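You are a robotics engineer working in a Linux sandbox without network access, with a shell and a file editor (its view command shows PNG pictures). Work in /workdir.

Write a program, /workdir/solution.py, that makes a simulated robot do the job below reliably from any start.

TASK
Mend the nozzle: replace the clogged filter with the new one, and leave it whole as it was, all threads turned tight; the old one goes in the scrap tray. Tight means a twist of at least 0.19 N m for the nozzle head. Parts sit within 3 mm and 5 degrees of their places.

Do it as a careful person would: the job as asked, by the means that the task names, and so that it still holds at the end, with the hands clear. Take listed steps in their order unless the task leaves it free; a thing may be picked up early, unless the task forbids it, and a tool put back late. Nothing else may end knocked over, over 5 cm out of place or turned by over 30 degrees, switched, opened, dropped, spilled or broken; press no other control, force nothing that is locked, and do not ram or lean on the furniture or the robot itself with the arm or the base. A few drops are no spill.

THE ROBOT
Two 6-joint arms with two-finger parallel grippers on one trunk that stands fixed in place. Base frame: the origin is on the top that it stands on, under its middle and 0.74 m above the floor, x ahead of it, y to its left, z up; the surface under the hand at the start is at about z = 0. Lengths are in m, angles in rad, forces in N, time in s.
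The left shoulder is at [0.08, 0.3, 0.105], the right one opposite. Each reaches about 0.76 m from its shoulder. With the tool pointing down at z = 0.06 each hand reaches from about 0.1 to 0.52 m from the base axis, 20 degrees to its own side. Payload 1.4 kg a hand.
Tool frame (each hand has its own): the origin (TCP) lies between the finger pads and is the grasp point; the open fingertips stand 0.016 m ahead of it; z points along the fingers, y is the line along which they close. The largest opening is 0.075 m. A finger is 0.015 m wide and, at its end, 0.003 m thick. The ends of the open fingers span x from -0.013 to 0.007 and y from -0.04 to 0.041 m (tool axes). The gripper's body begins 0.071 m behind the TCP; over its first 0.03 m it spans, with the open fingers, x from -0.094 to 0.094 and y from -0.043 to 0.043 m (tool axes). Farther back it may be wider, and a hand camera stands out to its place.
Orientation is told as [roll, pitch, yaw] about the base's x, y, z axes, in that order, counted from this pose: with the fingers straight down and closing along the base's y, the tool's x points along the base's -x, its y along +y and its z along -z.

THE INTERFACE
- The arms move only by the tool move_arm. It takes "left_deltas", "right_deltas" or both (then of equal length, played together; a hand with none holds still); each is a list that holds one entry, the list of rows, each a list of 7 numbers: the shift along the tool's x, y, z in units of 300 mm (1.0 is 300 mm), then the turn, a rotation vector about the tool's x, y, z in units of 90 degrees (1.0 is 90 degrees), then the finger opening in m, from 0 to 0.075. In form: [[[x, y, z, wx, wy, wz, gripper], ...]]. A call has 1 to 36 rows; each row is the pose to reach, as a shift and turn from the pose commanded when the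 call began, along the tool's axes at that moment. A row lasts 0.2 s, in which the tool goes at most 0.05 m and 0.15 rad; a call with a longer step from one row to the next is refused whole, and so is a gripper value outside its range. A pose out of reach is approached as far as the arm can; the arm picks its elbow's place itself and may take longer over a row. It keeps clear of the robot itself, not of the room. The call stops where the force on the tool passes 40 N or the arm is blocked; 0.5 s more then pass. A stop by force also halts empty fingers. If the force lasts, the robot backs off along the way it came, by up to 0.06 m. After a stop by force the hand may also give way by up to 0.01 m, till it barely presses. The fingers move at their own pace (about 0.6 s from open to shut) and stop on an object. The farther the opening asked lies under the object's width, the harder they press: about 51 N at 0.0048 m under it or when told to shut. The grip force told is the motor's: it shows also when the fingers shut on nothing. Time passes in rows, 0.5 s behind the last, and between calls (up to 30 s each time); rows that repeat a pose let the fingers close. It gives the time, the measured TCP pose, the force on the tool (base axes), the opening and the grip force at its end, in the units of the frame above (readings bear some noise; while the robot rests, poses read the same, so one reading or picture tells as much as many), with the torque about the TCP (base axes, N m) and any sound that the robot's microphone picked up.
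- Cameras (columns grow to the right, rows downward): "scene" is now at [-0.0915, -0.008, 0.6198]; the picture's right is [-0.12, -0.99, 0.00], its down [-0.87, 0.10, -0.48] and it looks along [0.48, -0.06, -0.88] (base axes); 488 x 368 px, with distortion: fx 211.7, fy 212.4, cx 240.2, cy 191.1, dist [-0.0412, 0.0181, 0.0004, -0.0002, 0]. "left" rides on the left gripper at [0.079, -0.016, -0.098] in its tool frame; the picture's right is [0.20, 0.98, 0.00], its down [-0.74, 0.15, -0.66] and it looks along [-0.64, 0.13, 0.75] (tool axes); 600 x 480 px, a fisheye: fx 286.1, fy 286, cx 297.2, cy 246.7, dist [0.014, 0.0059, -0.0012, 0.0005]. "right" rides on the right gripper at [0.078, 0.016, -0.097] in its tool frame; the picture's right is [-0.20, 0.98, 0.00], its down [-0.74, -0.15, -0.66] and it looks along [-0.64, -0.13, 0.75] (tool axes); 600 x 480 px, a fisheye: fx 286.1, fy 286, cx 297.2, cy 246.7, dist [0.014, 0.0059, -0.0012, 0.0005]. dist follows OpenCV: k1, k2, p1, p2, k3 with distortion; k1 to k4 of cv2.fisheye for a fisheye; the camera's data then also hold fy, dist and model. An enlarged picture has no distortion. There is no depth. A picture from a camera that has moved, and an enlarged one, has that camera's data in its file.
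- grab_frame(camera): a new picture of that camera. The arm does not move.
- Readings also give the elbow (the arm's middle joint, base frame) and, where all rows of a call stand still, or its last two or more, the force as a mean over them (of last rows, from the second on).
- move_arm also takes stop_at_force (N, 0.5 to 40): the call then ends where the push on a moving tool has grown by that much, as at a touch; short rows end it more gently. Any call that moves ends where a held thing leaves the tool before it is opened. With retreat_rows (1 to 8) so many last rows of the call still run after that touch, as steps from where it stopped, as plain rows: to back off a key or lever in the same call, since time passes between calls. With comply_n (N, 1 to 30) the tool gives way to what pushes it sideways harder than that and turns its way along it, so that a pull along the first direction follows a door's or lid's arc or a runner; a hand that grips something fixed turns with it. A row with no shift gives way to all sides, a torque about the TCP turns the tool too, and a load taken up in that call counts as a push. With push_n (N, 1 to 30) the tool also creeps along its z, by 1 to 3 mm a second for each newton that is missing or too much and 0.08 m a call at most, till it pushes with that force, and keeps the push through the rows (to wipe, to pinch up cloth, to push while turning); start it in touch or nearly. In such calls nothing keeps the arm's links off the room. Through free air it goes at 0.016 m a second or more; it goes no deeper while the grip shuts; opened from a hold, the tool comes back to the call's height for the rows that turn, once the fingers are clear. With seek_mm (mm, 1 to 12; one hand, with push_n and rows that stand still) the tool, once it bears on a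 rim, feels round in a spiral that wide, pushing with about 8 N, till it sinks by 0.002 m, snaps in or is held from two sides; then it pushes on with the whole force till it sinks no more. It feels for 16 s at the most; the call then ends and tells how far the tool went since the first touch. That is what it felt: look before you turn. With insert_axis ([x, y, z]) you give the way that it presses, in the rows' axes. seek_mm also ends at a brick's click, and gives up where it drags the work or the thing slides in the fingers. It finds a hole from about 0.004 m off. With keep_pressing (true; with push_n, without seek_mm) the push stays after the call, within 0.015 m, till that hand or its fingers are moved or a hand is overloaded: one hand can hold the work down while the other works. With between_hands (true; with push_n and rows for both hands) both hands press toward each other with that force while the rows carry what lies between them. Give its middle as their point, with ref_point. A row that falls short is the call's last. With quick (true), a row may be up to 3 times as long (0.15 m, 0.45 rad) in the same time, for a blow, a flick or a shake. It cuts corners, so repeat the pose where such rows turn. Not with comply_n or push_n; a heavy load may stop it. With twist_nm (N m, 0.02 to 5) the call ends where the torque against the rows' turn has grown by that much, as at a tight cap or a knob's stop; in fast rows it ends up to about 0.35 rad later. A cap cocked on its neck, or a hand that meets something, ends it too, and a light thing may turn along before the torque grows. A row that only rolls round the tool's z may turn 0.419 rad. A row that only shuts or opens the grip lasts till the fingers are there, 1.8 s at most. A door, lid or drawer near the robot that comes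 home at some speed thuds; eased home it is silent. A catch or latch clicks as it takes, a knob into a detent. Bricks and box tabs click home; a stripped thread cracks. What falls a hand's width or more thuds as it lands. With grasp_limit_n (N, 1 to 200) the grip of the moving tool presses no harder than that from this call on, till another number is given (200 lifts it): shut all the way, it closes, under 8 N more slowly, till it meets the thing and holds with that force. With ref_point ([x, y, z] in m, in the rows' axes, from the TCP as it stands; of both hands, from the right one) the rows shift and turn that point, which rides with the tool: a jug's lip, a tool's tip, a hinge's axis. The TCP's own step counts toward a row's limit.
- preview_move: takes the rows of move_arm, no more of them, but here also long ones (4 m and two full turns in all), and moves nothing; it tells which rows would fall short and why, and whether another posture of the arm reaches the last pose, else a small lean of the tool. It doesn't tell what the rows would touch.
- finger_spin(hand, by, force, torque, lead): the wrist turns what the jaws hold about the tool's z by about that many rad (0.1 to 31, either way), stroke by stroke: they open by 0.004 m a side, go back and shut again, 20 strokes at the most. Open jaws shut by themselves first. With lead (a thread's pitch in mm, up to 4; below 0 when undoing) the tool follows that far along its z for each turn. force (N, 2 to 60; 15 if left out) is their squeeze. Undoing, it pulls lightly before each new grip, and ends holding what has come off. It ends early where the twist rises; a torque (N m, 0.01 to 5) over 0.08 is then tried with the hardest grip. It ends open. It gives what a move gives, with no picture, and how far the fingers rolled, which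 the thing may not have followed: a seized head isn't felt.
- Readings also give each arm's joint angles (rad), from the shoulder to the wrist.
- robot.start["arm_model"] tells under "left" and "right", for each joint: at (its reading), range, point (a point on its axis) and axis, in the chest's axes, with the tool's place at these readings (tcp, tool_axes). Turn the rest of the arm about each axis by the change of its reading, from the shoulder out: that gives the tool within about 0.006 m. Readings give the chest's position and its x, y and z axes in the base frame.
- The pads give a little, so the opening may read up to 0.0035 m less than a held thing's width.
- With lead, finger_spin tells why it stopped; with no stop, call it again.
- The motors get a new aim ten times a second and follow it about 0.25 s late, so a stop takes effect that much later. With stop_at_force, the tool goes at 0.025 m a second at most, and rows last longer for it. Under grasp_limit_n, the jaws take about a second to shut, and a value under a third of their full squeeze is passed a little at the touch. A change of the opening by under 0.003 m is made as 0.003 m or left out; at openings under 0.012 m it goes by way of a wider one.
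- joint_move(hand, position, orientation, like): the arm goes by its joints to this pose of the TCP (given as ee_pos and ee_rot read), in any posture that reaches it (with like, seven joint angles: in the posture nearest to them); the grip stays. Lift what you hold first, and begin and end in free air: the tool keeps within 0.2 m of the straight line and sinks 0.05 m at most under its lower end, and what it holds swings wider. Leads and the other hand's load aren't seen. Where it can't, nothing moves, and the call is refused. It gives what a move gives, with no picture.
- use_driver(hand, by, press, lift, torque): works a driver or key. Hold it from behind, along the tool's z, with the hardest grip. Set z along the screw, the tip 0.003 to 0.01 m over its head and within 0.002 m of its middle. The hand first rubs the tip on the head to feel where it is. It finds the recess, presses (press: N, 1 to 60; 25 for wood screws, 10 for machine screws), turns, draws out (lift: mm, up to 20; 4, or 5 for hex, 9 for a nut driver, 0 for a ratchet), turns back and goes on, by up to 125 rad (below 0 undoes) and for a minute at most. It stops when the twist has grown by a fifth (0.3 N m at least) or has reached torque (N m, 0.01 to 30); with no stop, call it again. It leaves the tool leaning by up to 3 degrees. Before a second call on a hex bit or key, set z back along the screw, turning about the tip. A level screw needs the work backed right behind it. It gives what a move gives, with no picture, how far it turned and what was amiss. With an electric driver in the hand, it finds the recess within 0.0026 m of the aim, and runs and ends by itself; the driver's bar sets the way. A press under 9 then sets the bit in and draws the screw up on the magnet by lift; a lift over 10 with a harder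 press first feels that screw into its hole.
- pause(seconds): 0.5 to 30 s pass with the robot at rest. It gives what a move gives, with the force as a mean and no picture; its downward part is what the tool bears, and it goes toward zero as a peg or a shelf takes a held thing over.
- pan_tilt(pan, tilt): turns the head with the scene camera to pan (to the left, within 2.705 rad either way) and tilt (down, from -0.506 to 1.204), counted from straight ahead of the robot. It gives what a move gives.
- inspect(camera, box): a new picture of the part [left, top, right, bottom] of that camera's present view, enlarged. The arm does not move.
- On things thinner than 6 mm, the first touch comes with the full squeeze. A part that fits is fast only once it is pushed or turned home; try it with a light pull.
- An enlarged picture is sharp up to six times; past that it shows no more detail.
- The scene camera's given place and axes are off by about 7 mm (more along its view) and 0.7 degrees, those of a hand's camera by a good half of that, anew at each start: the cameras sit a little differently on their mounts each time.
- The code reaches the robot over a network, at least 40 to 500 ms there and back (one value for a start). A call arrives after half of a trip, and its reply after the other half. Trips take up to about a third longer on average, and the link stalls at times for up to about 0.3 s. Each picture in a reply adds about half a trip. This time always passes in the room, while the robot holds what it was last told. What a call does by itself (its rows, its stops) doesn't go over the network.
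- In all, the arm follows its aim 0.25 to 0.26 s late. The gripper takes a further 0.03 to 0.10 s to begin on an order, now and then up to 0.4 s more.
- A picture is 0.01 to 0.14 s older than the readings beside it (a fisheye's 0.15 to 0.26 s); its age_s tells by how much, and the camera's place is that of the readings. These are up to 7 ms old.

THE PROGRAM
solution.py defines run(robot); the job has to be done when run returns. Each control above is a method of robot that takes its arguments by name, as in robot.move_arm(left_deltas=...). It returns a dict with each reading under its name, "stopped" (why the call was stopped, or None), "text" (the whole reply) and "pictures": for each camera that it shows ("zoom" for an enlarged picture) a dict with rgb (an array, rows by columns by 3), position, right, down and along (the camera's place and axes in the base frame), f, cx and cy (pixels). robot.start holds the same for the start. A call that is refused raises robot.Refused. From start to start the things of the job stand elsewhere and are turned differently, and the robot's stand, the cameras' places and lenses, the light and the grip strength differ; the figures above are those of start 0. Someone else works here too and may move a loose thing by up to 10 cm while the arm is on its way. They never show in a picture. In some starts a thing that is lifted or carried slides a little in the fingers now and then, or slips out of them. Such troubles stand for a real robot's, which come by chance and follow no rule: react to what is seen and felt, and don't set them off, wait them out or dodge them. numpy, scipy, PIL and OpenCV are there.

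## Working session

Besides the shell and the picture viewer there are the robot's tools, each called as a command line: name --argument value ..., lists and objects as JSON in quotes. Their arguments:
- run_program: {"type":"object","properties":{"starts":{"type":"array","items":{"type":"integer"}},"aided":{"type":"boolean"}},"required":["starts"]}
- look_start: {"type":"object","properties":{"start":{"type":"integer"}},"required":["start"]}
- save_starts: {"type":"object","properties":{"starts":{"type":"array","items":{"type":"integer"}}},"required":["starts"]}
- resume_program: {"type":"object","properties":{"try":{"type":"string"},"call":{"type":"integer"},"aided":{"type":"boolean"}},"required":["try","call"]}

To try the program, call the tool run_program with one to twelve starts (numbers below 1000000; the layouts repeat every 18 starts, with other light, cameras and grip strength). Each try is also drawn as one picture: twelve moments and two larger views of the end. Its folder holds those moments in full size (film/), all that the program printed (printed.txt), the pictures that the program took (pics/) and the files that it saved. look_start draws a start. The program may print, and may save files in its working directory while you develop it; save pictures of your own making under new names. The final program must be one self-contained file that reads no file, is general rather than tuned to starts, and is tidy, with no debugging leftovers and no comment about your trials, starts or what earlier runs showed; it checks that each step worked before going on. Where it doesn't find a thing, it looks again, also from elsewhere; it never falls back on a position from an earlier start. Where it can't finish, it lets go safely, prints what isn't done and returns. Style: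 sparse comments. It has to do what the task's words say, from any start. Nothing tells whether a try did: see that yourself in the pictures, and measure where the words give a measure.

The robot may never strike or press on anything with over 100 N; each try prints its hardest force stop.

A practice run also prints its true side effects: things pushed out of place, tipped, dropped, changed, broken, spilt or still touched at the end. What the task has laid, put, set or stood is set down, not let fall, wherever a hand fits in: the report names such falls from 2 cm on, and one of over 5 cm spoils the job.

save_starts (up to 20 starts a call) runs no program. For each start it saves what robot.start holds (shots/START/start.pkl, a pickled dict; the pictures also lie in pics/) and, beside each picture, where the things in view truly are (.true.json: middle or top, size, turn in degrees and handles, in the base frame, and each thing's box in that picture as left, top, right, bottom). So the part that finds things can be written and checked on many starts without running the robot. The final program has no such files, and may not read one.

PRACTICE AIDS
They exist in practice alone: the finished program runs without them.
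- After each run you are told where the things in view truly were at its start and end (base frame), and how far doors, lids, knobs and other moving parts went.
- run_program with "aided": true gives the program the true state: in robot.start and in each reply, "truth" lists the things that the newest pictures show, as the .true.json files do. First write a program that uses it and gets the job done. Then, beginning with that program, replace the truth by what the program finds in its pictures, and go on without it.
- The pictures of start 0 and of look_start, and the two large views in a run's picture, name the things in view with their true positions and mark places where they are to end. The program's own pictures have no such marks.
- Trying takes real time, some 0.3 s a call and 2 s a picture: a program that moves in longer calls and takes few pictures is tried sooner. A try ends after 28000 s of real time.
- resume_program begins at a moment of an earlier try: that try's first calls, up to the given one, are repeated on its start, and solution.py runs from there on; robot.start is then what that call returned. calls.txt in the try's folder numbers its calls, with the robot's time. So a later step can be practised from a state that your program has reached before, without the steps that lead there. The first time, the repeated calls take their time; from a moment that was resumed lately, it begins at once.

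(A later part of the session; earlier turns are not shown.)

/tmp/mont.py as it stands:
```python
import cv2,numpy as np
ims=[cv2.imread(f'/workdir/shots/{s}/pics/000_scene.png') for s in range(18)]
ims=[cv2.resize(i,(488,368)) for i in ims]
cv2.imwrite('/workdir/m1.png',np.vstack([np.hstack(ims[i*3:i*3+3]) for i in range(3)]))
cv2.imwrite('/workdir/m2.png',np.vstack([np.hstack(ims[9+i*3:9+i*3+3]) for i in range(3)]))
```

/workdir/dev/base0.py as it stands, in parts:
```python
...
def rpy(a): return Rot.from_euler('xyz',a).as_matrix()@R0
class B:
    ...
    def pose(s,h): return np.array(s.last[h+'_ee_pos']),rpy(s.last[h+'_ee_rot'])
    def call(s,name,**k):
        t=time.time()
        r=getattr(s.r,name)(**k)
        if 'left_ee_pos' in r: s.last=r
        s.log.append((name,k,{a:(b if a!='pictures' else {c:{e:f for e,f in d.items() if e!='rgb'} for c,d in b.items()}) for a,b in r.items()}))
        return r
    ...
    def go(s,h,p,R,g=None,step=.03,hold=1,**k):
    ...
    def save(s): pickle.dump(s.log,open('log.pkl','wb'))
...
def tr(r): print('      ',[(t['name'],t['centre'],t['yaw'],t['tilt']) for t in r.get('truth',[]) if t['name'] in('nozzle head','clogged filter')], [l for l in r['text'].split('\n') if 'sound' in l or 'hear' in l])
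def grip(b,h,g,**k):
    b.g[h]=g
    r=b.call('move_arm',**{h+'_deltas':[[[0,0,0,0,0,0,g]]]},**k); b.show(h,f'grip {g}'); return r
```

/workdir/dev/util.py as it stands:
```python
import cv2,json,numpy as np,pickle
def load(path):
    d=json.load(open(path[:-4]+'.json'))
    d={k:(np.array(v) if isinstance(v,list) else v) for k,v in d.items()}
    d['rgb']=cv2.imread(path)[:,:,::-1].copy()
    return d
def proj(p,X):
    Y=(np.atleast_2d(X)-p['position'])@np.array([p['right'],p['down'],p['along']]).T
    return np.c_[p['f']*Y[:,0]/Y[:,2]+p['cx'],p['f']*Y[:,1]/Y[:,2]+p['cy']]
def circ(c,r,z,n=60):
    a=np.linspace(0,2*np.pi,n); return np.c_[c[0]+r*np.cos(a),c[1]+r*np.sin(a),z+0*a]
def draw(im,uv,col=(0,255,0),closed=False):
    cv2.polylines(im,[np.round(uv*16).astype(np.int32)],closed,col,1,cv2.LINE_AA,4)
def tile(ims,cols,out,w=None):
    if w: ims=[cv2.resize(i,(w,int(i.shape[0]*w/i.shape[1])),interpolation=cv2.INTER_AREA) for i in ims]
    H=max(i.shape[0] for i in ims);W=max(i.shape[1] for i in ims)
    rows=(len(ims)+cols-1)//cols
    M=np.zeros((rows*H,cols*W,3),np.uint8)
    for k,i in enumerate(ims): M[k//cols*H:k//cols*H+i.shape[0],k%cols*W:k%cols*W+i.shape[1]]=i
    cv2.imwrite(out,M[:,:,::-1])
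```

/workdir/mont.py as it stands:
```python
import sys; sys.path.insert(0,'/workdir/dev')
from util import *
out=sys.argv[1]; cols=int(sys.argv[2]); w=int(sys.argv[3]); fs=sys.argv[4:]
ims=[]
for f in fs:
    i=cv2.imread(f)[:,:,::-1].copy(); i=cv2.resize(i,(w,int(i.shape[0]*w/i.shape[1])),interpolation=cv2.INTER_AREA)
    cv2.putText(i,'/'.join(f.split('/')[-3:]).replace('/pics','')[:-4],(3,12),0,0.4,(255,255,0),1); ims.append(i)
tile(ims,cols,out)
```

resume_program --try "runs/007_start2" --call 77 --aided true

```text
start 2: the program ran to its end; ended at 177 s after 24 calls; force stops 0; side effects: none; picture: runs/009_start2/film.png
truly, at the start (base frame, m): filter middle [0.313, 0.03, 0.025], turned 152.0 degrees; heater band middle [0.269, 0.105, 0.084], turned -90.0 degrees; nozzle head middle [0.265, 0.105, 0.107], turned -90.0 degrees; scrap tray top [0.302, -0.198, 0.004], turned -68.0 degrees; scrap tray middle [0.302, -0.198, 0.015], turned -68.0 degrees; cup rail middle [0.35, -0.47, 0.032], turned -90.0 degrees; cup rail middle [0.28, -0.47, 0.032], turned -90.0 degrees; thumb nut middle [0.21, -0.435, 0.008], turned -90.0 degrees; nozzle leaflet middle [0.54, 0.028, 0.133], turned -103.0 degrees; thumb nut middle [0.21, -0.505, 0.008], turned -90.0 degrees; filter block middle [0.235, -0.035, 0.009], turned -90.0 degrees; gripper leaflet middle [0.589, -0.665, 0.133], turned -90.0 degrees
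truly, at the end (base frame, m): filter middle [0.313, 0.03, 0.025], turned 152.0 degrees; heater band middle [0.268, 0.308, 0.022], turned -90.0 degrees; nozzle head middle [0.292, 0.228, 0.033], turned -36.0 degrees; clogged filter middle [0.265, 0.105, 0.079], turned -90.0 degrees; scrap tray top [0.302, -0.198, 0.004], turned -68.0 degrees; filter block middle [0.235, -0.035, 0.009], turned -90.0 degrees; scrap tray middle [0.302, -0.198, 0.015], turned -68.0 degrees; cup rail middle [0.35, -0.47, 0.032], turned -90.0 degrees; cup rail middle [0.28, -0.47, 0.032], turned -90.0 degrees; thumb nut middle [0.21, -0.435, 0.008], turned -90.0 degrees; nozzle leaflet middle [0.54, 0.028, 0.133], turned -103.0 degrees; thumb nut middle [0.21, -0.505, 0.008], turned -90.0 degrees; gripper leaflet middle [0.589, -0.665, 0.133], turned -90.0 degrees
1698] [0.0, -0.019, 0.007] F [-3.2, 2.7, -6.0] T [-0.14, -0.02, -0.02] g 0.0395 32.7 q [0.658, 0.166, 0.0, 1.463, 1.497, 1.583, 0.665] None
       [('nozzle head', [0.267, 0.105, 0.185], -36.0, 1), ('clogged filter', [0.265, 0.105, 0.079], -90.0, 0)] []
10 cmd [0.286 0.227 0.17 ] t 160.1 [0.2862, 0.2285, 0.1667] [0.013, -0.008, 0.017] F [4.2, -1.3, 0.3] T [0.01, 0.03, 0.09] g 0.0395 32.4 q [0.264, 0.033, 0.0, 1.625, 1.478, 1.587, 0.283] None
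[{'name': 'clogged filter', 'centre': [0.265, 0.105, 0.079], 'size': [0.02, 0.02, 0.05], 'yaw': -90.0, 'tilt': 0, 'foot_top_z': [0.054, 0.104]}]
12 cmd [0.286 0.227 0.06 ] t 162.4 [0.2893, 0.2295, 0.0608] [0.007, -0.028, 0.017] F [0.4, -2.1, -0.7] T [0.02, 0.06, 0.08] g 0.0395 32.0 q [0.26, 0.049, 0.0, 2.028, 1.04, 1.587, 0.276] None
13 cmd [0.286 0.227 0.01 ] t 165.4 [0.2909, 0.2289, 0.0166] [0.007, -0.026, 0.014] F [1.3, -0.5, 4.9] T [-0.05, 0.06, 0.06] g 0.0395 32.1 q [0.258, 0.117, 0.0, 2.142, 0.859, 1.585, 0.274] None
       [('nozzle head', [0.292, 0.228, 0.033], -36.0, 1)] []
15 grip 0.075 t 167.1 [0.2896, 0.2414, 0.0185] [0.046, -0.023, 0.012] F [-0.3, 3.7, 6.9] T [-0.16, 0.1, 0.04] g 0.0742 0.1 q [0.239, 0.11, 0.0, 2.143, 0.878, 1.62, 0.251] None
16 cmd [0.286 0.227 0.1  ] t 169.0 [0.2882, 0.2334, 0.0937] [0.017, -0.016, 0.01] F [-0.3, 0.2, -1.4] T [0.08, -0.08, -0.04] g 0.0745 0.0 q [0.251, 0.028, 0.0, 1.918, 1.185, 1.592, 0.262] None
       [('nozzle head', [0.292, 0.228, 0.033], -36.0, 0)] []
18 cmd [0.286 0.227 0.16 ] t 170.9 [0.2876, 0.2333, 0.1543] [0.017, -0.014, 0.01] F [-0.6, 1.3, -2.8] T [0.07, -0.07, -0.04] g 0.0745 0.0 q [0.251, 0.026, 0.0, 1.681, 1.428, 1.592, 0.262] None
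19 cmd [0.266 0.107 0.16 ] t 172.9 [0.2683, 0.1108, 0.1597] [-0.002, -0.031, 0.012] F [-2.6, 3.3, -3.2] T [-0.06, -0.05, -0.06] g 0.0745 0.0 q [0.651, 0.148, 0.0, 1.524, 1.443, 1.588, 0.663] None
       [('nozzle head', [0.292, 0.228, 0.033], -36.0, 0), ('clogged filter', [0.265, 0.105, 0.079], -90.0, 0)] []
       [('nozzle head', [0.292, 0.228, 0.033], -36.0, 0), ('clogged filter', [0.265, 0.105, 0.079], -90.0, 0)] []
22 cmd [0.266 0.107 0.1  ] t 175.7 [0.2696, 0.1101, 0.1035] [0.0, -0.028, 0.014] F [2.9, -2.2, 3.3] T [0.08, 0.09, 0.01] g 0.0496 0.2 q [0.651, 0.152, 0.0, 1.742, 1.225, 1.588, 0.665] None
       [('nozzle head', [0.292, 0.228, 0.033], -36.0, 0), ('clogged filter', [0.265, 0.105, 0.079], -90.0, 0)] []
       [('nozzle head', [0.292, 0.228, 0.033], -36.0, 0), ('clogged filter', [0.265, 0.105, 0.079], -90.0, 0)] []
```

```bash
cd /workdir; python3 mont.py m1.png 4 380 $(ls runs/009_start2/pics/*zoom.png | tail -10); grep clog runs/009_start2/printed.txt | cut -c1-250 | head -5
```

```text
       [('nozzle head', [0.268, 0.104, 0.137], -36.0, 0), ('clogged filter', [0.265, 0.105, 0.079], -90.0, 0)] []
       [('nozzle head', [0.267, 0.105, 0.185], -36.0, 1), ('clogged filter', [0.265, 0.105, 0.079], -90.0, 0)] []
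[{'name': 'clogged filter', 'centre': [0.265, 0.105, 0.079], 'size': [0.02, 0.02, 0.05], 'yaw': -90.0, 'tilt': 0, 'foot_top_z': [0.054, 0.104]}]
       [('nozzle head', [0.292, 0.228, 0.033], -36.0, 0), ('clogged filter', [0.265, 0.105, 0.079], -90.0, 0)] []
       [('nozzle head', [0.292, 0.228, 0.033], -36.0, 0), ('clogged filter', [0.265, 0.105, 0.079], -90.0, 0)] []
```

View /workdir/m1.png

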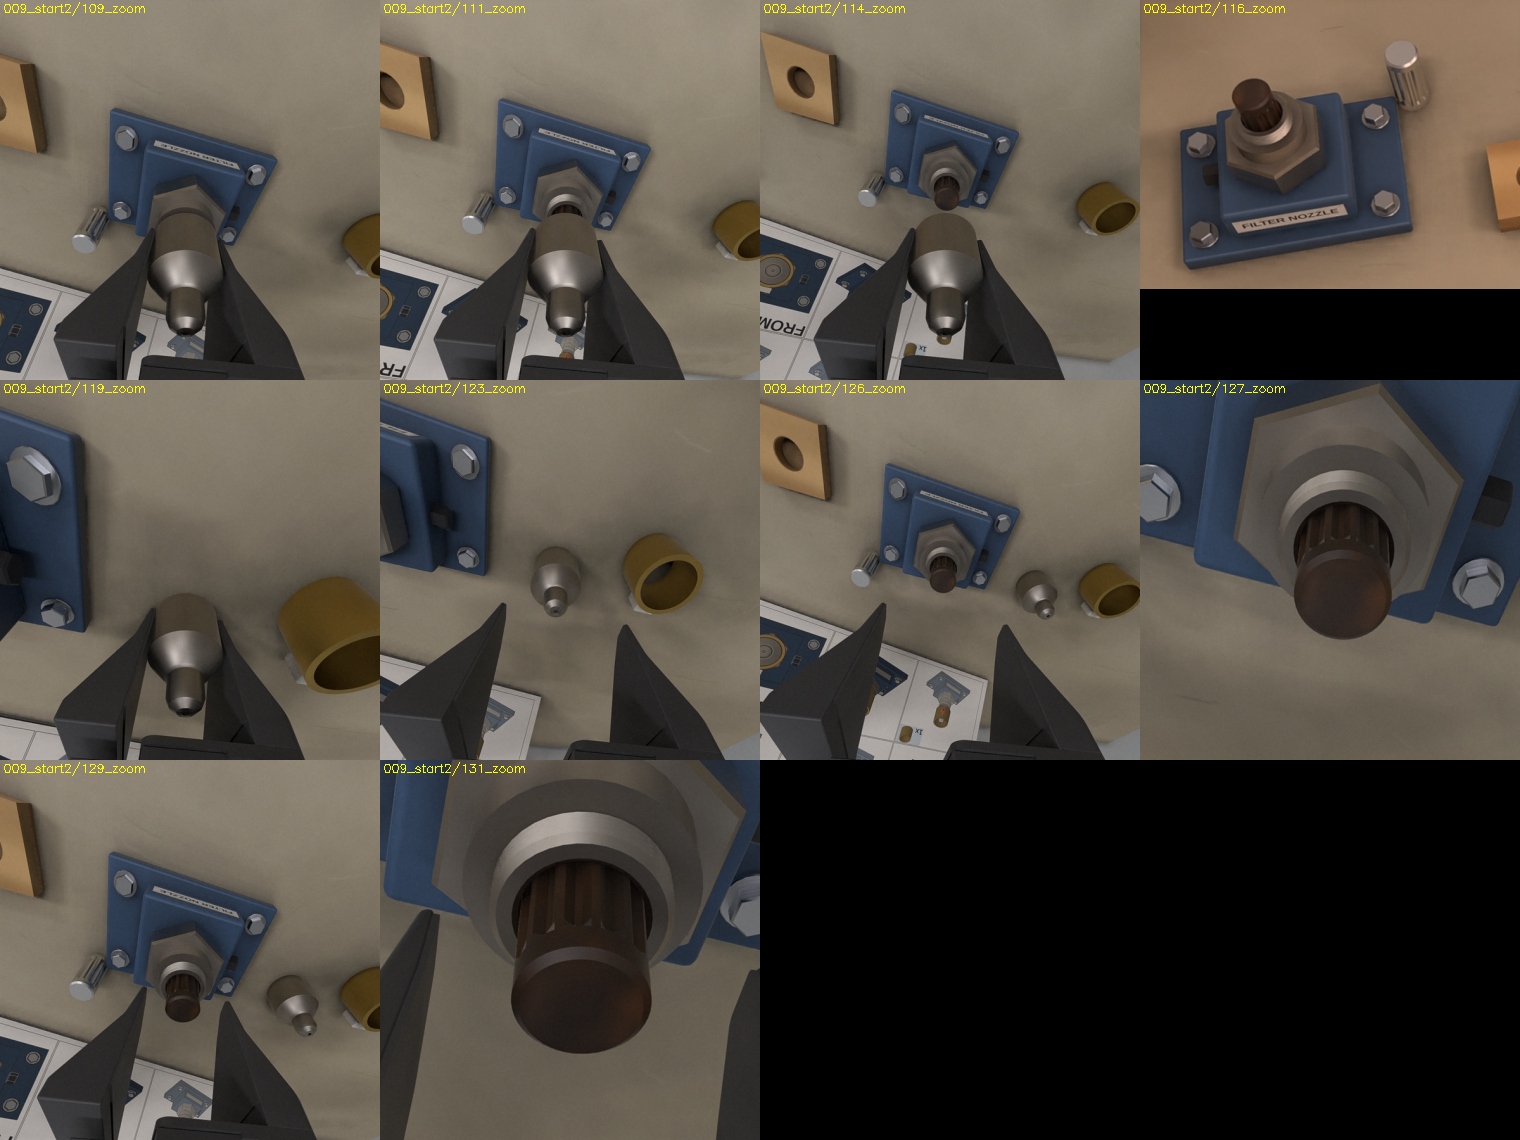

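```bash
cd /workdir; tail -1 runs/009_start2/calls.txt; cat > dev/e5.py <<'E'
def run(robot):
    b=B(robot); h='left'; b.g[h]=.05
    x,y=.266,.107; D=rpy([0,0,0])
    def snap(box=[130,20,470,360]): 
        r=b.call('inspect',camera='left',box=box); tr(r); return r
    def scene(): return b.call('inspect',camera='scene',box=[140,155,220,215])
    b.go(h,[x,y,.101],D); grip(b,h,0); snap([230,150,350,270])
    b.go(h,[x,y,.12],D,step=.005);
    b.go(h,[x,y,.15],D,step=.005); snap(); snap([220,100,380,260])
    b.go(h,[x-.05,y-.03,.16],D); snap()
    b.go(h,[x-.09,y-.06,.16],D); scene()
    b.go(h,[x-.09,y-.06,.07],D)
    b.go(h,[x-.09,y-.06,.02],D,step=.005,stop_at_force=6); snap()
    grip(b,h,.05)
    b.go(h,[x-.09,y-.06,.15],D); snap()
    b.go(h,[x,y,.13],D); snap([180,40,420,280]); snap([230,100,350,220])
    b.go(h,[x,y,.13],rpy([0,0,-1.4])); snap([180,40,420,280])
    b.go(h,[x,y,.13],rpy([0,0,-2.5])); snap([180,40,420,280])
    b.go(h,[x,y,.13],rpy([0,0,1.0])); snap([180,40,420,280])
    b.go(h,[x,y,.13],rpy([0,-.5,0])); snap([180,20,420,260])
    b.save()
E
cat dev/base0.py dev/e5.py > solution.py
```

```text
101 176.5 s inspect
```

resume_program --try "runs/009_start2" --call 101 --aided true

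```text
start 2: the program ran to its end; ended at 212 s after 28 calls; force stops 0; side effects: none; picture: runs/010_start2/film.png
truly, at the start (base frame, m): filter middle [0.313, 0.03, 0.025], turned 152.0 degrees; heater band middle [0.269, 0.105, 0.084], turned -90.0 degrees; nozzle head middle [0.265, 0.105, 0.107], turned -90.0 degrees; scrap tray top [0.302, -0.198, 0.004], turned -68.0 degrees; scrap tray middle [0.302, -0.198, 0.015], turned -68.0 degrees; cup rail middle [0.35, -0.47, 0.032], turned -90.0 degrees; cup rail middle [0.28, -0.47, 0.032], turned -90.0 degrees; thumb nut middle [0.21, -0.435, 0.008], turned -90.0 degrees; nozzle leaflet middle [0.54, 0.028, 0.133], turned -103.0 degrees; thumb nut middle [0.21, -0.505, 0.008], turned -90.0 degrees; filter block middle [0.235, -0.035, 0.009], turned -90.0 degrees; gripper leaflet middle [0.589, -0.665, 0.133], turned -90.0 degrees
truly, at the end (base frame, m): filter middle [0.313, 0.03, 0.025], turned 152.0 degrees; heater band middle [0.268, 0.308, 0.022], turned -90.0 degrees; nozzle head middle [0.292, 0.228, 0.033], turned -36.0 degrees; clogged filter middle [0.173, 0.044, 0.025], turned -91.0 degrees; scrap tray top [0.302, -0.198, 0.004], turned -68.0 degrees; scrap tray middle [0.302, -0.198, 0.015], turned -68.0 degrees; filter block middle [0.235, -0.035, 0.009], turned -90.0 degrees; cup rail middle [0.35, -0.47, 0.032], turned -90.0 degrees; cup rail middle [0.28, -0.47, 0.032], turned -90.0 degrees; thumb nut middle [0.21, -0.435, 0.008], turned -90.0 degrees; nozzle leaflet middle [0.54, 0.028, 0.133], turned -103.0 degrees; thumb nut middle [0.21, -0.505, 0.008], turned -90.0 degrees; gripper leaflet middle [0.589, -0.665, 0.133], turned -90.0 degrees
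.569, 1.004] None
13 cmd [0.176 0.047 0.02 ] t 193.7 [0.1748, 0.0474, 0.0474] [-0.002, 0.002, -0.003] F [-0.3, -0.2, -0.1] T [0.05, 0.04, -0.03] g 0.019 31.9 q [1.009, 0.147, 0.0, 1.981, 1.014, 1.569, 1.004] stopped in row 7 (left hand): the force on the tool changed by as much as was asked; the commanded pose now lies on the row's line, as far along as the tool got
       [('nozzle head', [0.292, 0.228, 0.033], -36.0, 0), ('clogged filter', [0.173, 0.044, 0.025], -91.0, 0)] []
15 grip 0.05 t 195.4 [0.1746, 0.0474, 0.0474] [-0.002, 0.002, -0.005] F [-0.5, 1.9, 0.2] T [0.01, -0.01, -0.01] g 0.05 0.0 q [1.009, 0.147, 0.0, 1.981, 1.014, 1.569, 1.004] None
16 cmd [0.176 0.047 0.15 ] t 197.2 [0.1766, 0.0456, 0.1428] [0.011, 0.009, -0.005] F [0.0, 1.0, -2.2] T [-0.02, -0.04, 0.01] g 0.05 0.0 q [1.007, 0.122, 0.0, 1.627, 1.405, 1.569, 1.002] None
       [('nozzle head', [0.292, 0.228, 0.033], -36.0, 0), ('clogged filter', [0.173, 0.044, 0.025], -91.0, 0)] []
18 cmd [0.266 0.107 0.13 ] t 199.5 [0.2639, 0.1057, 0.1309] [0.005, 0.004, 0.003] F [-2.6, 1.0, -1.4] T [0.05, 0.02, 0.02] g 0.05 0.1 q [0.665, 0.168, 0.0, 1.621, 1.358, 1.573, 0.668] None
       [('nozzle head', [0.292, 0.228, 0.033], -36.0, 0)] []
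       [('nozzle head', [0.292, 0.228, 0.033], -36.0, 0)] []
21 cmd [0.266 0.107 0.13 ] t 203.9 [0.2677, 0.1061, 0.1278] [-0.005, 0.012, -1.389] F [3.8, -3.1, 0.7] T [0.03, 0.01, 0.05] g 0.05 0.1 q [0.833, 0.195, 0.0, 1.6, 1.358, 1.573, -0.557] None
       [('nozzle head', [0.292, 0.228, 0.033], -36.0, 0), ('clogged filter', [0.173, 0.044, 0.025], -91.0, 0)] []
23 cmd [0.266 0.107 0.13 ] t 207.4 [0.2662, 0.1064, 0.128] [-0.016, 0.002, -2.491] F [3.0, -3.5, 1.8] T [0.03, 0.04, 0.06] g 0.05 0.1 q [0.911, 0.04, 0.0, 1.773, 1.344, 1.573, -1.581] None
       [('nozzle head', [0.292, 0.228, 0.033], -36.0, 0), ('clogged filter', [0.173, 0.044, 0.025], -91.0, 0)] []
25 cmd [0.266 0.107 0.13 ] t 209.8 [0.2642, 0.1036, 0.1283] [-0.011, -0.002, -2.951] F [1.4, -3.2, 1.7] T [-0.03, 0.03, 0.03] g 0.05 0.0 q [0.906, -0.037, 0.0, 1.848, 1.339, 1.574, -2.046] None
       [('nozzle head', [0.292, 0.228, 0.033], -36.0, 0), ('clogged filter', [0.173, 0.044, 0.025], -91.0, 0)] []
27 cmd [0.266 0.107 0.13 ] t 211.3 [0.2637, 0.1032, 0.1283] [-0.009, -0.002, -2.953] F [1.1, -2.3, 0.4] T [-0.03, 0.05, -0.01] g 0.05 0.0 q [0.908, -0.037, 0.0, 1.848, 1.339, 1.574, -2.046] None
       [('nozzle head', [0.292, 0.228, 0.033], -36.0, 0), ('clogged filter', [0.173, 0.044, 0.025], -91.0, 0)] []
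```

```bash
cd /workdir; python3 mont.py m1.png 5 320 $(ls runs/010_start2/pics/*zoom.png | tail -13); head -8 runs/010_start2/printed.txt | cut -c1-150
```

```text
1 cmd [0.266 0.107 0.101] t 177.9 [0.2673, 0.108, 0.1] [0.0, -0.008, 0.011] F [-0.2, 0.8, 1.5] T [0.05, 0.01, 0.0] g 0.0496 0.1 q [0.654, 0.166, 0.0, 
2 grip 0 t 180.5 [0.2667, 0.107, 0.1002] [-0.004, -0.007, 0.005] F [-0.3, 1.1, 1.1] T [0.01, -0.02, 0.07] g 0.0191 31.5 q [0.656, 0.166, 0.0, 1.744, 1
       [('nozzle head', [0.292, 0.228, 0.033], -36.0, 0), ('clogged filter', [0.265, 0.105, 0.079], -91.0, 0)] []
4 cmd [0.266 0.107 0.12 ] t 182.8 [0.2667, 0.1073, 0.1144] [0.0, -0.003, 0.003] F [-2.1, 1.5, -3.6] T [-0.04, -0.08, 0.02] g 0.0191 32.1 q [0.656, 0.1
5 cmd [0.266 0.107 0.15 ] t 185.0 [0.2666, 0.1078, 0.1438] [0.0, -0.002, 0.002] F [-2.4, 2.4, -3.6] T [-0.03, -0.04, 0.01] g 0.0191 31.8 q [0.656, 0.1
       [('nozzle head', [0.292, 0.228, 0.033], -36.0, 0), ('clogged filter', [0.265, 0.105, 0.122], -91.0, 0)] []
       [('nozzle head', [0.292, 0.228, 0.033], -36.0, 0), ('clogged filter', [0.265, 0.105, 0.122], -91.0, 0)] []
8 cmd [0.216 0.077 0.16 ] t 187.4 [0.2189, 0.0741, 0.1547] [-0.003, -0.004, -0.009] F [2.2, -4.0, -0.2] T [-0.08, -0.11, -0.02] g 0.0191 31.3 q [0.84,
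```

View /workdir/m1.png

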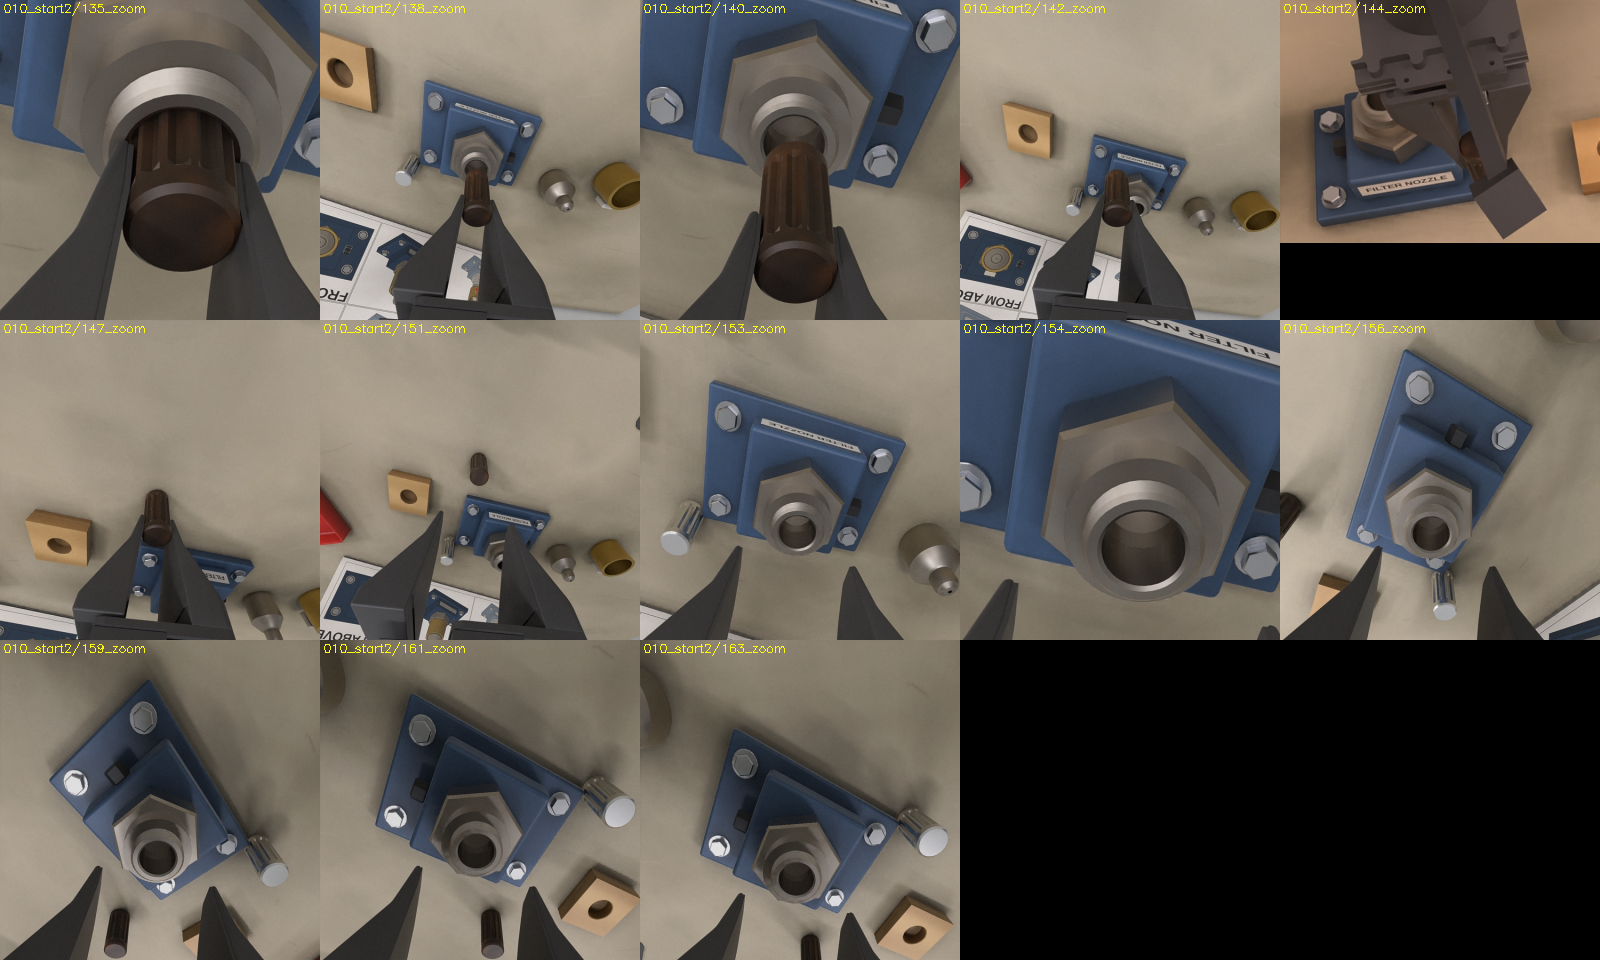

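```bash
cd /workdir
cat > /tmp/a.py <<'E'
import pickle,numpy as np,glob
from scipy.spatial.transform import Rotation as Rot
st=pickle.load(open('shots/2/start.pkl','rb')); m=st['arm_model']['left']
R0=np.diag([-1.,1,-1])
def fk(q):
    T=np.eye(4)
    for j in range(7):
        a=np.array(m['axis'][j]); p=np.array(m['point'][j])
        if not a.any(): continue
        R=Rot.from_rotvec(a/np.linalg.norm(a)*(q[j]-m['at'][j])).as_matrix(); A=np.eye(4);A[:3,:3]=R;A[:3,3]=p-R@p; T=T@A
    E=np.eye(4);E[:3,:3]=np.array(m['tool_axes']).T;E[:3,3]=m['tcp']; T=T@E; T[2,3]+=.105; return T
e=[]
for f in glob.glob('runs/*/log.pkl'):
    for n,k,r in pickle.load(open(f,'rb')):
        if 'left_ee_pos' in r:
            T=fk(r['left_joint angles']); R=Rot.from_euler('xyz',r['left_ee_rot']).as_matrix()@R0
            e.append([*(T[:3,3]-r['left_ee_pos'])*1000,*Rot.from_matrix(T[:3,:3]@R.T).as_rotvec()*1000])
e=np.array(e); print(len(e),e.mean(0).round(2),e.std(0).round(2),abs(e).max(0).round(2))
print(r.keys())
for s in range(6):
    st=pickle.load(open(f'shots/{s}/start.pkl','rb'))
    for h in('left','right'):
        p=st['pictures'][h]; R=Rot.from_euler('xyz',st[h+'_ee_rot']).as_matrix()@R0
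        print(s,h,(R.T@(p['position']-st[h+'_ee_pos'])).round(4),(R.T@p['right']).round(3),(R.T@p['along']).round(3),p['f'],p['cx'],p['cy'])
E
python3 /tmp/a.py
cat > /tmp/b.py <<'E'
import sys; sys.path.insert(0,'/workdir/dev')
from util import *
ims=[load(f'shots/{s}/pics/000_left.png')['rgb'][150:330,170:430] for s in range(18)]
tile(ims,6,'m1.png')
E
python3 /tmp/b.py
```

```text
106 [ 0.07 -0.02  0.04  0.06 -0.4   0.01] [0.21 0.21 0.23 1.08 1.   0.98] [0.59 0.47 0.64 2.99 2.87 3.06]
dict_keys(['stopped', 'text', '1.19 times; it has an f, cx and cy of its own', 'truth', 'pictures'])
0 left [ 0.0788 -0.0158 -0.0991] [0.205 0.979 0.001] [-0.643  0.133  0.754] 286.1 297.2 246.7
0 right [ 0.0778  0.0161 -0.0969] [-0.202  0.979  0.   ] [-0.643 -0.133  0.754] 286.1 297.2 246.7
1 left [ 0.0784 -0.0168 -0.0988] [ 0.203  0.979 -0.   ] [-0.643  0.134  0.754] 286.1 297.2 246.7
1 right [ 0.0788  0.0163 -0.0978] [-0.202  0.979  0.   ] [-0.643 -0.133  0.754] 286.1 297.2 246.7
2 left [ 0.078  -0.016  -0.0996] [ 0.201  0.98  -0.   ] [-0.644  0.132  0.754] 286.1 297.2 246.7
2 right [ 0.079   0.0161 -0.0979] [-0.205  0.979 -0.001] [-0.643 -0.134  0.754] 286.1 297.2 246.7
3 left [ 0.0781 -0.0159 -0.0992] [ 0.203  0.979 -0.001] [-0.644  0.134  0.753] 286.1 297.2 246.7
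3 right [ 0.0785  0.016  -0.0977] [-0.203  0.979  0.   ] [-0.643 -0.134  0.754] 286.1 297.2 246.7
4 left [ 0.0785 -0.0157 -0.0992] [ 0.204  0.979 -0.   ] [-0.642  0.134  0.755] 286.1 297.2 246.7
4 right [ 0.0788  0.0157 -0.0979] [-0.202  0.979 -0.   ] [-0.642 -0.132  0.755] 286.1 297.2 246.7
5 left [ 0.079  -0.0163 -0.099 ] [0.203 0.979 0.001] [-0.643  0.132  0.754] 286.1 297.2 246.7
5 right [ 0.0782  0.0163 -0.0978] [-0.204  0.979 -0.   ] [-0.643 -0.133  0.754] 286.1 297.2 246.7
```

View /workdir/m1.png

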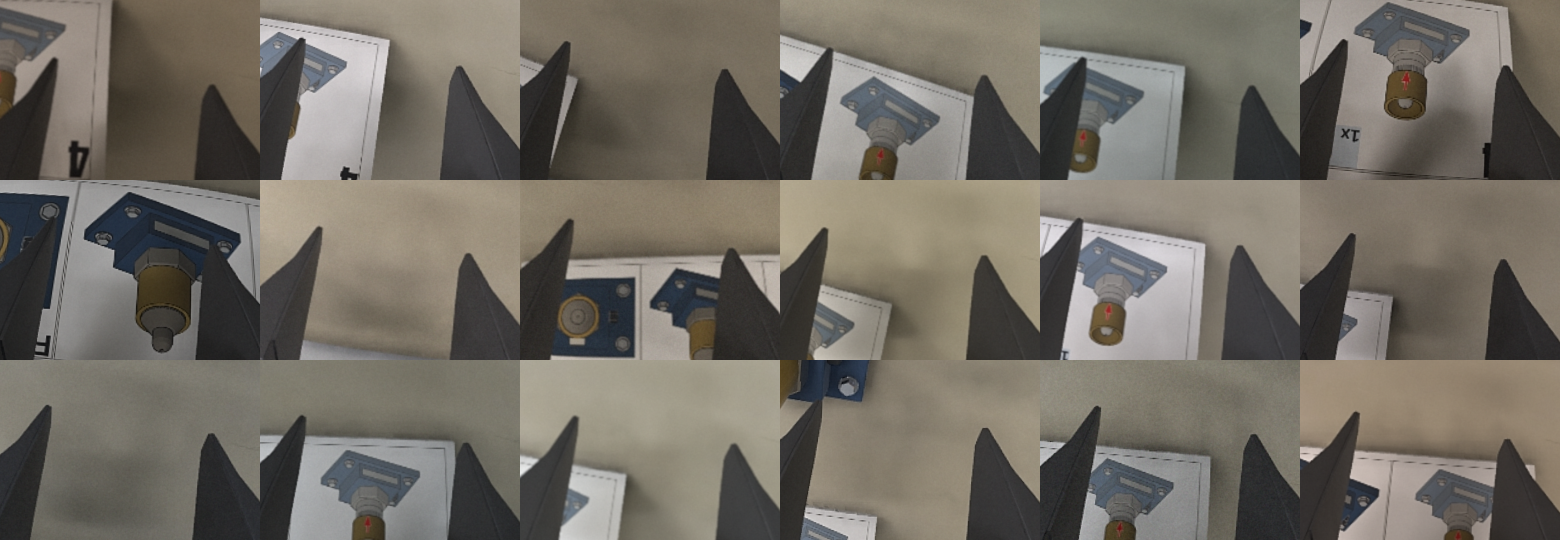

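```bash
cd /workdir; mkdir -p src; cat > dev/vis0.py <<'E'
import cv2, numpy as np
from scipy.spatial.transform import Rotation

def pose(p=(0, 0, 0), turn=(0, 0, 0)):
    T = np.eye(4); T[:3, :3] = Rotation.from_rotvec(turn).as_matrix(); T[:3, 3] = p
    return T
def apply(T, X): return X @ T[:3, :3].T + T[:3, 3]
inv = np.linalg.inv
def ring(r, z, x=0., y=0., n=64):
    a = np.arange(n) * 2 * np.pi / n
    return np.c_[x + r * np.cos(a), y + r * np.sin(a), np.full(n, z)]
def box(xs, ys, zs): return np.array([(x, y, z) for x in xs for y in ys for z in zs], float)
def lathe(profile, hue, **k):
    return [(np.vstack([ring(*a, **k), ring(*b, **k)]), hue) for a, b in zip(profile, profile[1:])]
BLUE, GREY, GOLD = 1., 0., -1.

class View:
    def __init__(s, pic, T=None):
        s.pic = pic; s.rgb = pic['rgb']
        s.T = np.eye(4); s.T[:3, :3] = np.c_[pic['right'], pic['down'], pic['along']]; s.T[:3, 3] = pic['position']
        u,_,vt=np.linalg.svd(s.T[:3,:3]); s.T[:3,:3]=u@vt
        if T is not None: s.T=T
        s.f = pic['f']; s.c = np.array([pic['cx'], pic['cy']])
        s.img = cv2.GaussianBlur(s.rgb.astype(np.float32), (0, 0), .8)
    def pixels(s, X):
        Y = (X - s.T[:3, 3]) @ s.T[:3, :3]
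        return s.f * Y[..., :2] / np.maximum(Y[..., 2:], 1e-3) + s.c
    def outline(s, solids, T, masks=(), step=4.):
        h, w = s.rgb.shape[:2]
        hues = np.zeros((h, w), np.float32); order = np.full((h, w), -1, np.int16)
        out = []
        for k, (V, hue) in enumerate(solids):
            uv = s.pixels(apply(T, V)); i = cv2.convexHull(uv.astype(np.float32), returnPoints=False)[:, 0]
            i = np.r_[i, i[0]]; d = np.diff(uv[i], axis=0); length = np.linalg.norm(d, axis=1); run = np.r_[0, np.cumsum(length)]
            at = np.arange(step / 2, run[-1], step); j = np.searchsorted(run, at) - 1
            X = V[i[j]] + ((at - run[j]) / length[j])[:, None] * (V[i[j + 1]] - V[i[j]])
            n = np.c_[d[j, 1], -d[j, 0]] / length[j, None]
            out.append(np.c_[X, n, np.full(len(X), k)])
            poly = np.round(uv[i] * 16).astype(np.int32)
            cv2.fillConvexPoly(hues, poly, hue, shift=4); cv2.fillConvexPoly(order, poly, k, shift=4)
        for V in masks:
            cv2.fillConvexPoly(order, cv2.convexHull(np.round(s.pixels(V)).astype(np.int32)), 999)
        out = np.vstack(out); X, n, k = out[:, :3], out[:, 3:5], out[:, 5].astype(int)
        uv = s.pixels(apply(T, X))
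        ok = ((uv > 4) & (uv < [w - 5, h - 5])).all(1); X, n, k, uv = X[ok], n[ok], k[ok], uv[ok]
        a, b = np.round(uv - 2 * n).astype(int), np.round(uv + 2 * n).astype(int)
        ok = (order[a[:, 1], a[:, 0]] <= k) & (order[b[:, 1], b[:, 0]] < k)
        sign = np.sign(hues[b[:, 1], b[:, 0]] - hues[a[:, 1], a[:, 0]])
        return X[ok], n[ok], sign[ok], k[ok]
    def edges(s, uv, n, sign, reach):
        t = np.arange(-reach - 1, reach + 1.1, .5, dtype=np.float32); tan = n[:, ::-1] * [1, -1]
        prof = 0
        for side in (-1.5, 0, 1.5):
            m = ((uv + side * tan)[:, None] + t[None, :, None] * n[:, None]).astype(np.float32)
            prof = prof + cv2.remap(s.img, m[..., 0], m[..., 1], cv2.INTER_LINEAR, borderMode=cv2.BORDER_REPLICATE) / 3
        d = (prof[:, 2:] - prof[:, :-2]) / (prof.mean((1, 2))[:, None, None] + 15); t = t[1:-1]
        g = np.where(sign[:, None] != 0, sign[:, None] * (d[..., 2] - d[..., 0]), np.linalg.norm(d, axis=2) / 1.7)
        peak = (g[:, 1:-1] >= g[:, :-2]) & (g[:, 1:-1] > g[:, 2:])
        worth = np.where(peak, np.sqrt(np.maximum(g[:, 1:-1], 0)) * np.exp(-.5 * (t[1:-1] / reach) ** 2 * 2), 0)
        j = worth.argmax(1) + 1; i = np.arange(len(j)); a, b, c = g[i, j - 1], g[i, j], g[i, j + 1]
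        return t[j] + .25 * (a - c) / np.minimum(a - 2 * b + c, -1e-9), np.where(worth.max(1) > 0, b, 0)

def fit(view, solids, T, sigma, reaches=(12, 8, 5, 3, 2), masks=(), signed=False):
    T0 = T; x = np.zeros(6); sigma = np.array(sigma, float)
    for reach in reaches:
        X, n, sign, k = view.outline(solids, T, masks)
        if signed: X, n, sign, k = X[sign != 0], n[sign != 0], sign[sign != 0], k[sign != 0]
        uv = view.pixels(apply(T, X)); off, g = view.edges(uv, n, sign, reach)
        goal = (uv * n).sum(1) + off; w0 = np.clip(g / .03, 0, 1) ** 2
        res = lambda x: (view.pixels(apply(T0 @ pose(x[:3], x[3:]), X)) * n).sum(1) - goal
        for it in range(4):
            r = res(x); J = np.array([(res(x + 1e-5 * e) - r) / 1e-5 for e in np.eye(6)]).T
            w = w0 / (1 + (r / (reach / (2 + it))) ** 2) ** 2
            x = x - np.linalg.solve(J.T @ (J * w[:, None]) / 4 + np.diag(sigma ** -2), J.T @ (w * r) / 4 + x / sigma ** 2)
        T = T0 @ pose(x[:3], x[3:])
    r = res(x)
    return T, np.mean((abs(r) < 1) & (g > .015)), (X, n, r, g, k)

def overlay(view, T, info):
    X, n, r, g, k = info; im = view.rgb.copy(); uv = view.pixels(apply(T, X))
    im=np.clip(im*(140/np.median(im)),0,255).astype(np.uint8)
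    for p, ok in zip(uv, (abs(r) < 1) & (g > .015)):
        cv2.circle(im, tuple(np.round(p * 16).astype(int)), 14, (0, 255, 0) if ok else (255, 0, 0), -1, cv2.LINE_AA, 4)
    return im
E
cat > /tmp/a.py <<'E'
import sys; sys.path.insert(0,'/workdir/dev')
from util import *; from vis0 import *
from scipy.optimize import least_squares
P=dict(px=.045,py=.065,pz=.010,pz0=0.0005,bx=.030,by=.050,wr=.0085,wz=.0115,kx=.030,ky=.035,kz=.040,ly=.030,lz0=.017,lz1=.030,hr=.029,hz=.060)
def fixture(P):
    g=type('o',(),P)
    S=[(box((-g.px,g.px),(-g.py,g.py),(g.pz0,g.pz)),BLUE)]
    for x in(-g.bx,g.bx):
        for y in(-g.by,g.by): S+=lathe([(g.wr,g.pz),(g.wr,g.wz)],GREY,x=x,y=y,n=32)
    S+=[(box((-g.kx,g.kx),(-g.ky,g.ky),(g.pz,g.kz)),BLUE)]
    S+=[(box((-g.kx,),(-g.ly,g.ly),(g.lz0,g.lz1)),GREY)]
    S+=lathe([(g.hr,g.kz),(g.hr,g.hz)],GREY,n=6)
    return S
if __name__=='__main__':
    ims=[]
    for f in ['010_start2/pics/153_zoom','010_start2/pics/156_zoom','009_start2/pics/116_zoom']:
        v=View(load('runs/'+f+'.png')); T=pose((.265,.105,0))
        T,q,info=fit(v,fixture(P),T,[.02]*3+[.05]*3,(30,30,20,12,8,5),signed=True)
        print(q,T[:3,3],Rotation.from_matrix(T[:3,:3]).as_rotvec()); ims.append(overlay(v,T,info))
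    tile(ims,3,'m1.png')
E
python3 /tmp/a.py
```

```text
0.5759075907590759 [0.26175106 0.10583121 0.00101206] [-0.01246581  0.01290351 -0.05323171]
0.6133093525179856 [2.61954305e-01 1.06447708e-01 2.31322845e-04] [-0.00601594  0.0395865  -0.05911711]
0.6321353065539113 [ 0.27110493  0.11434139 -0.00459048] [ 0.00325587 -0.00398447  0.00964439]
```

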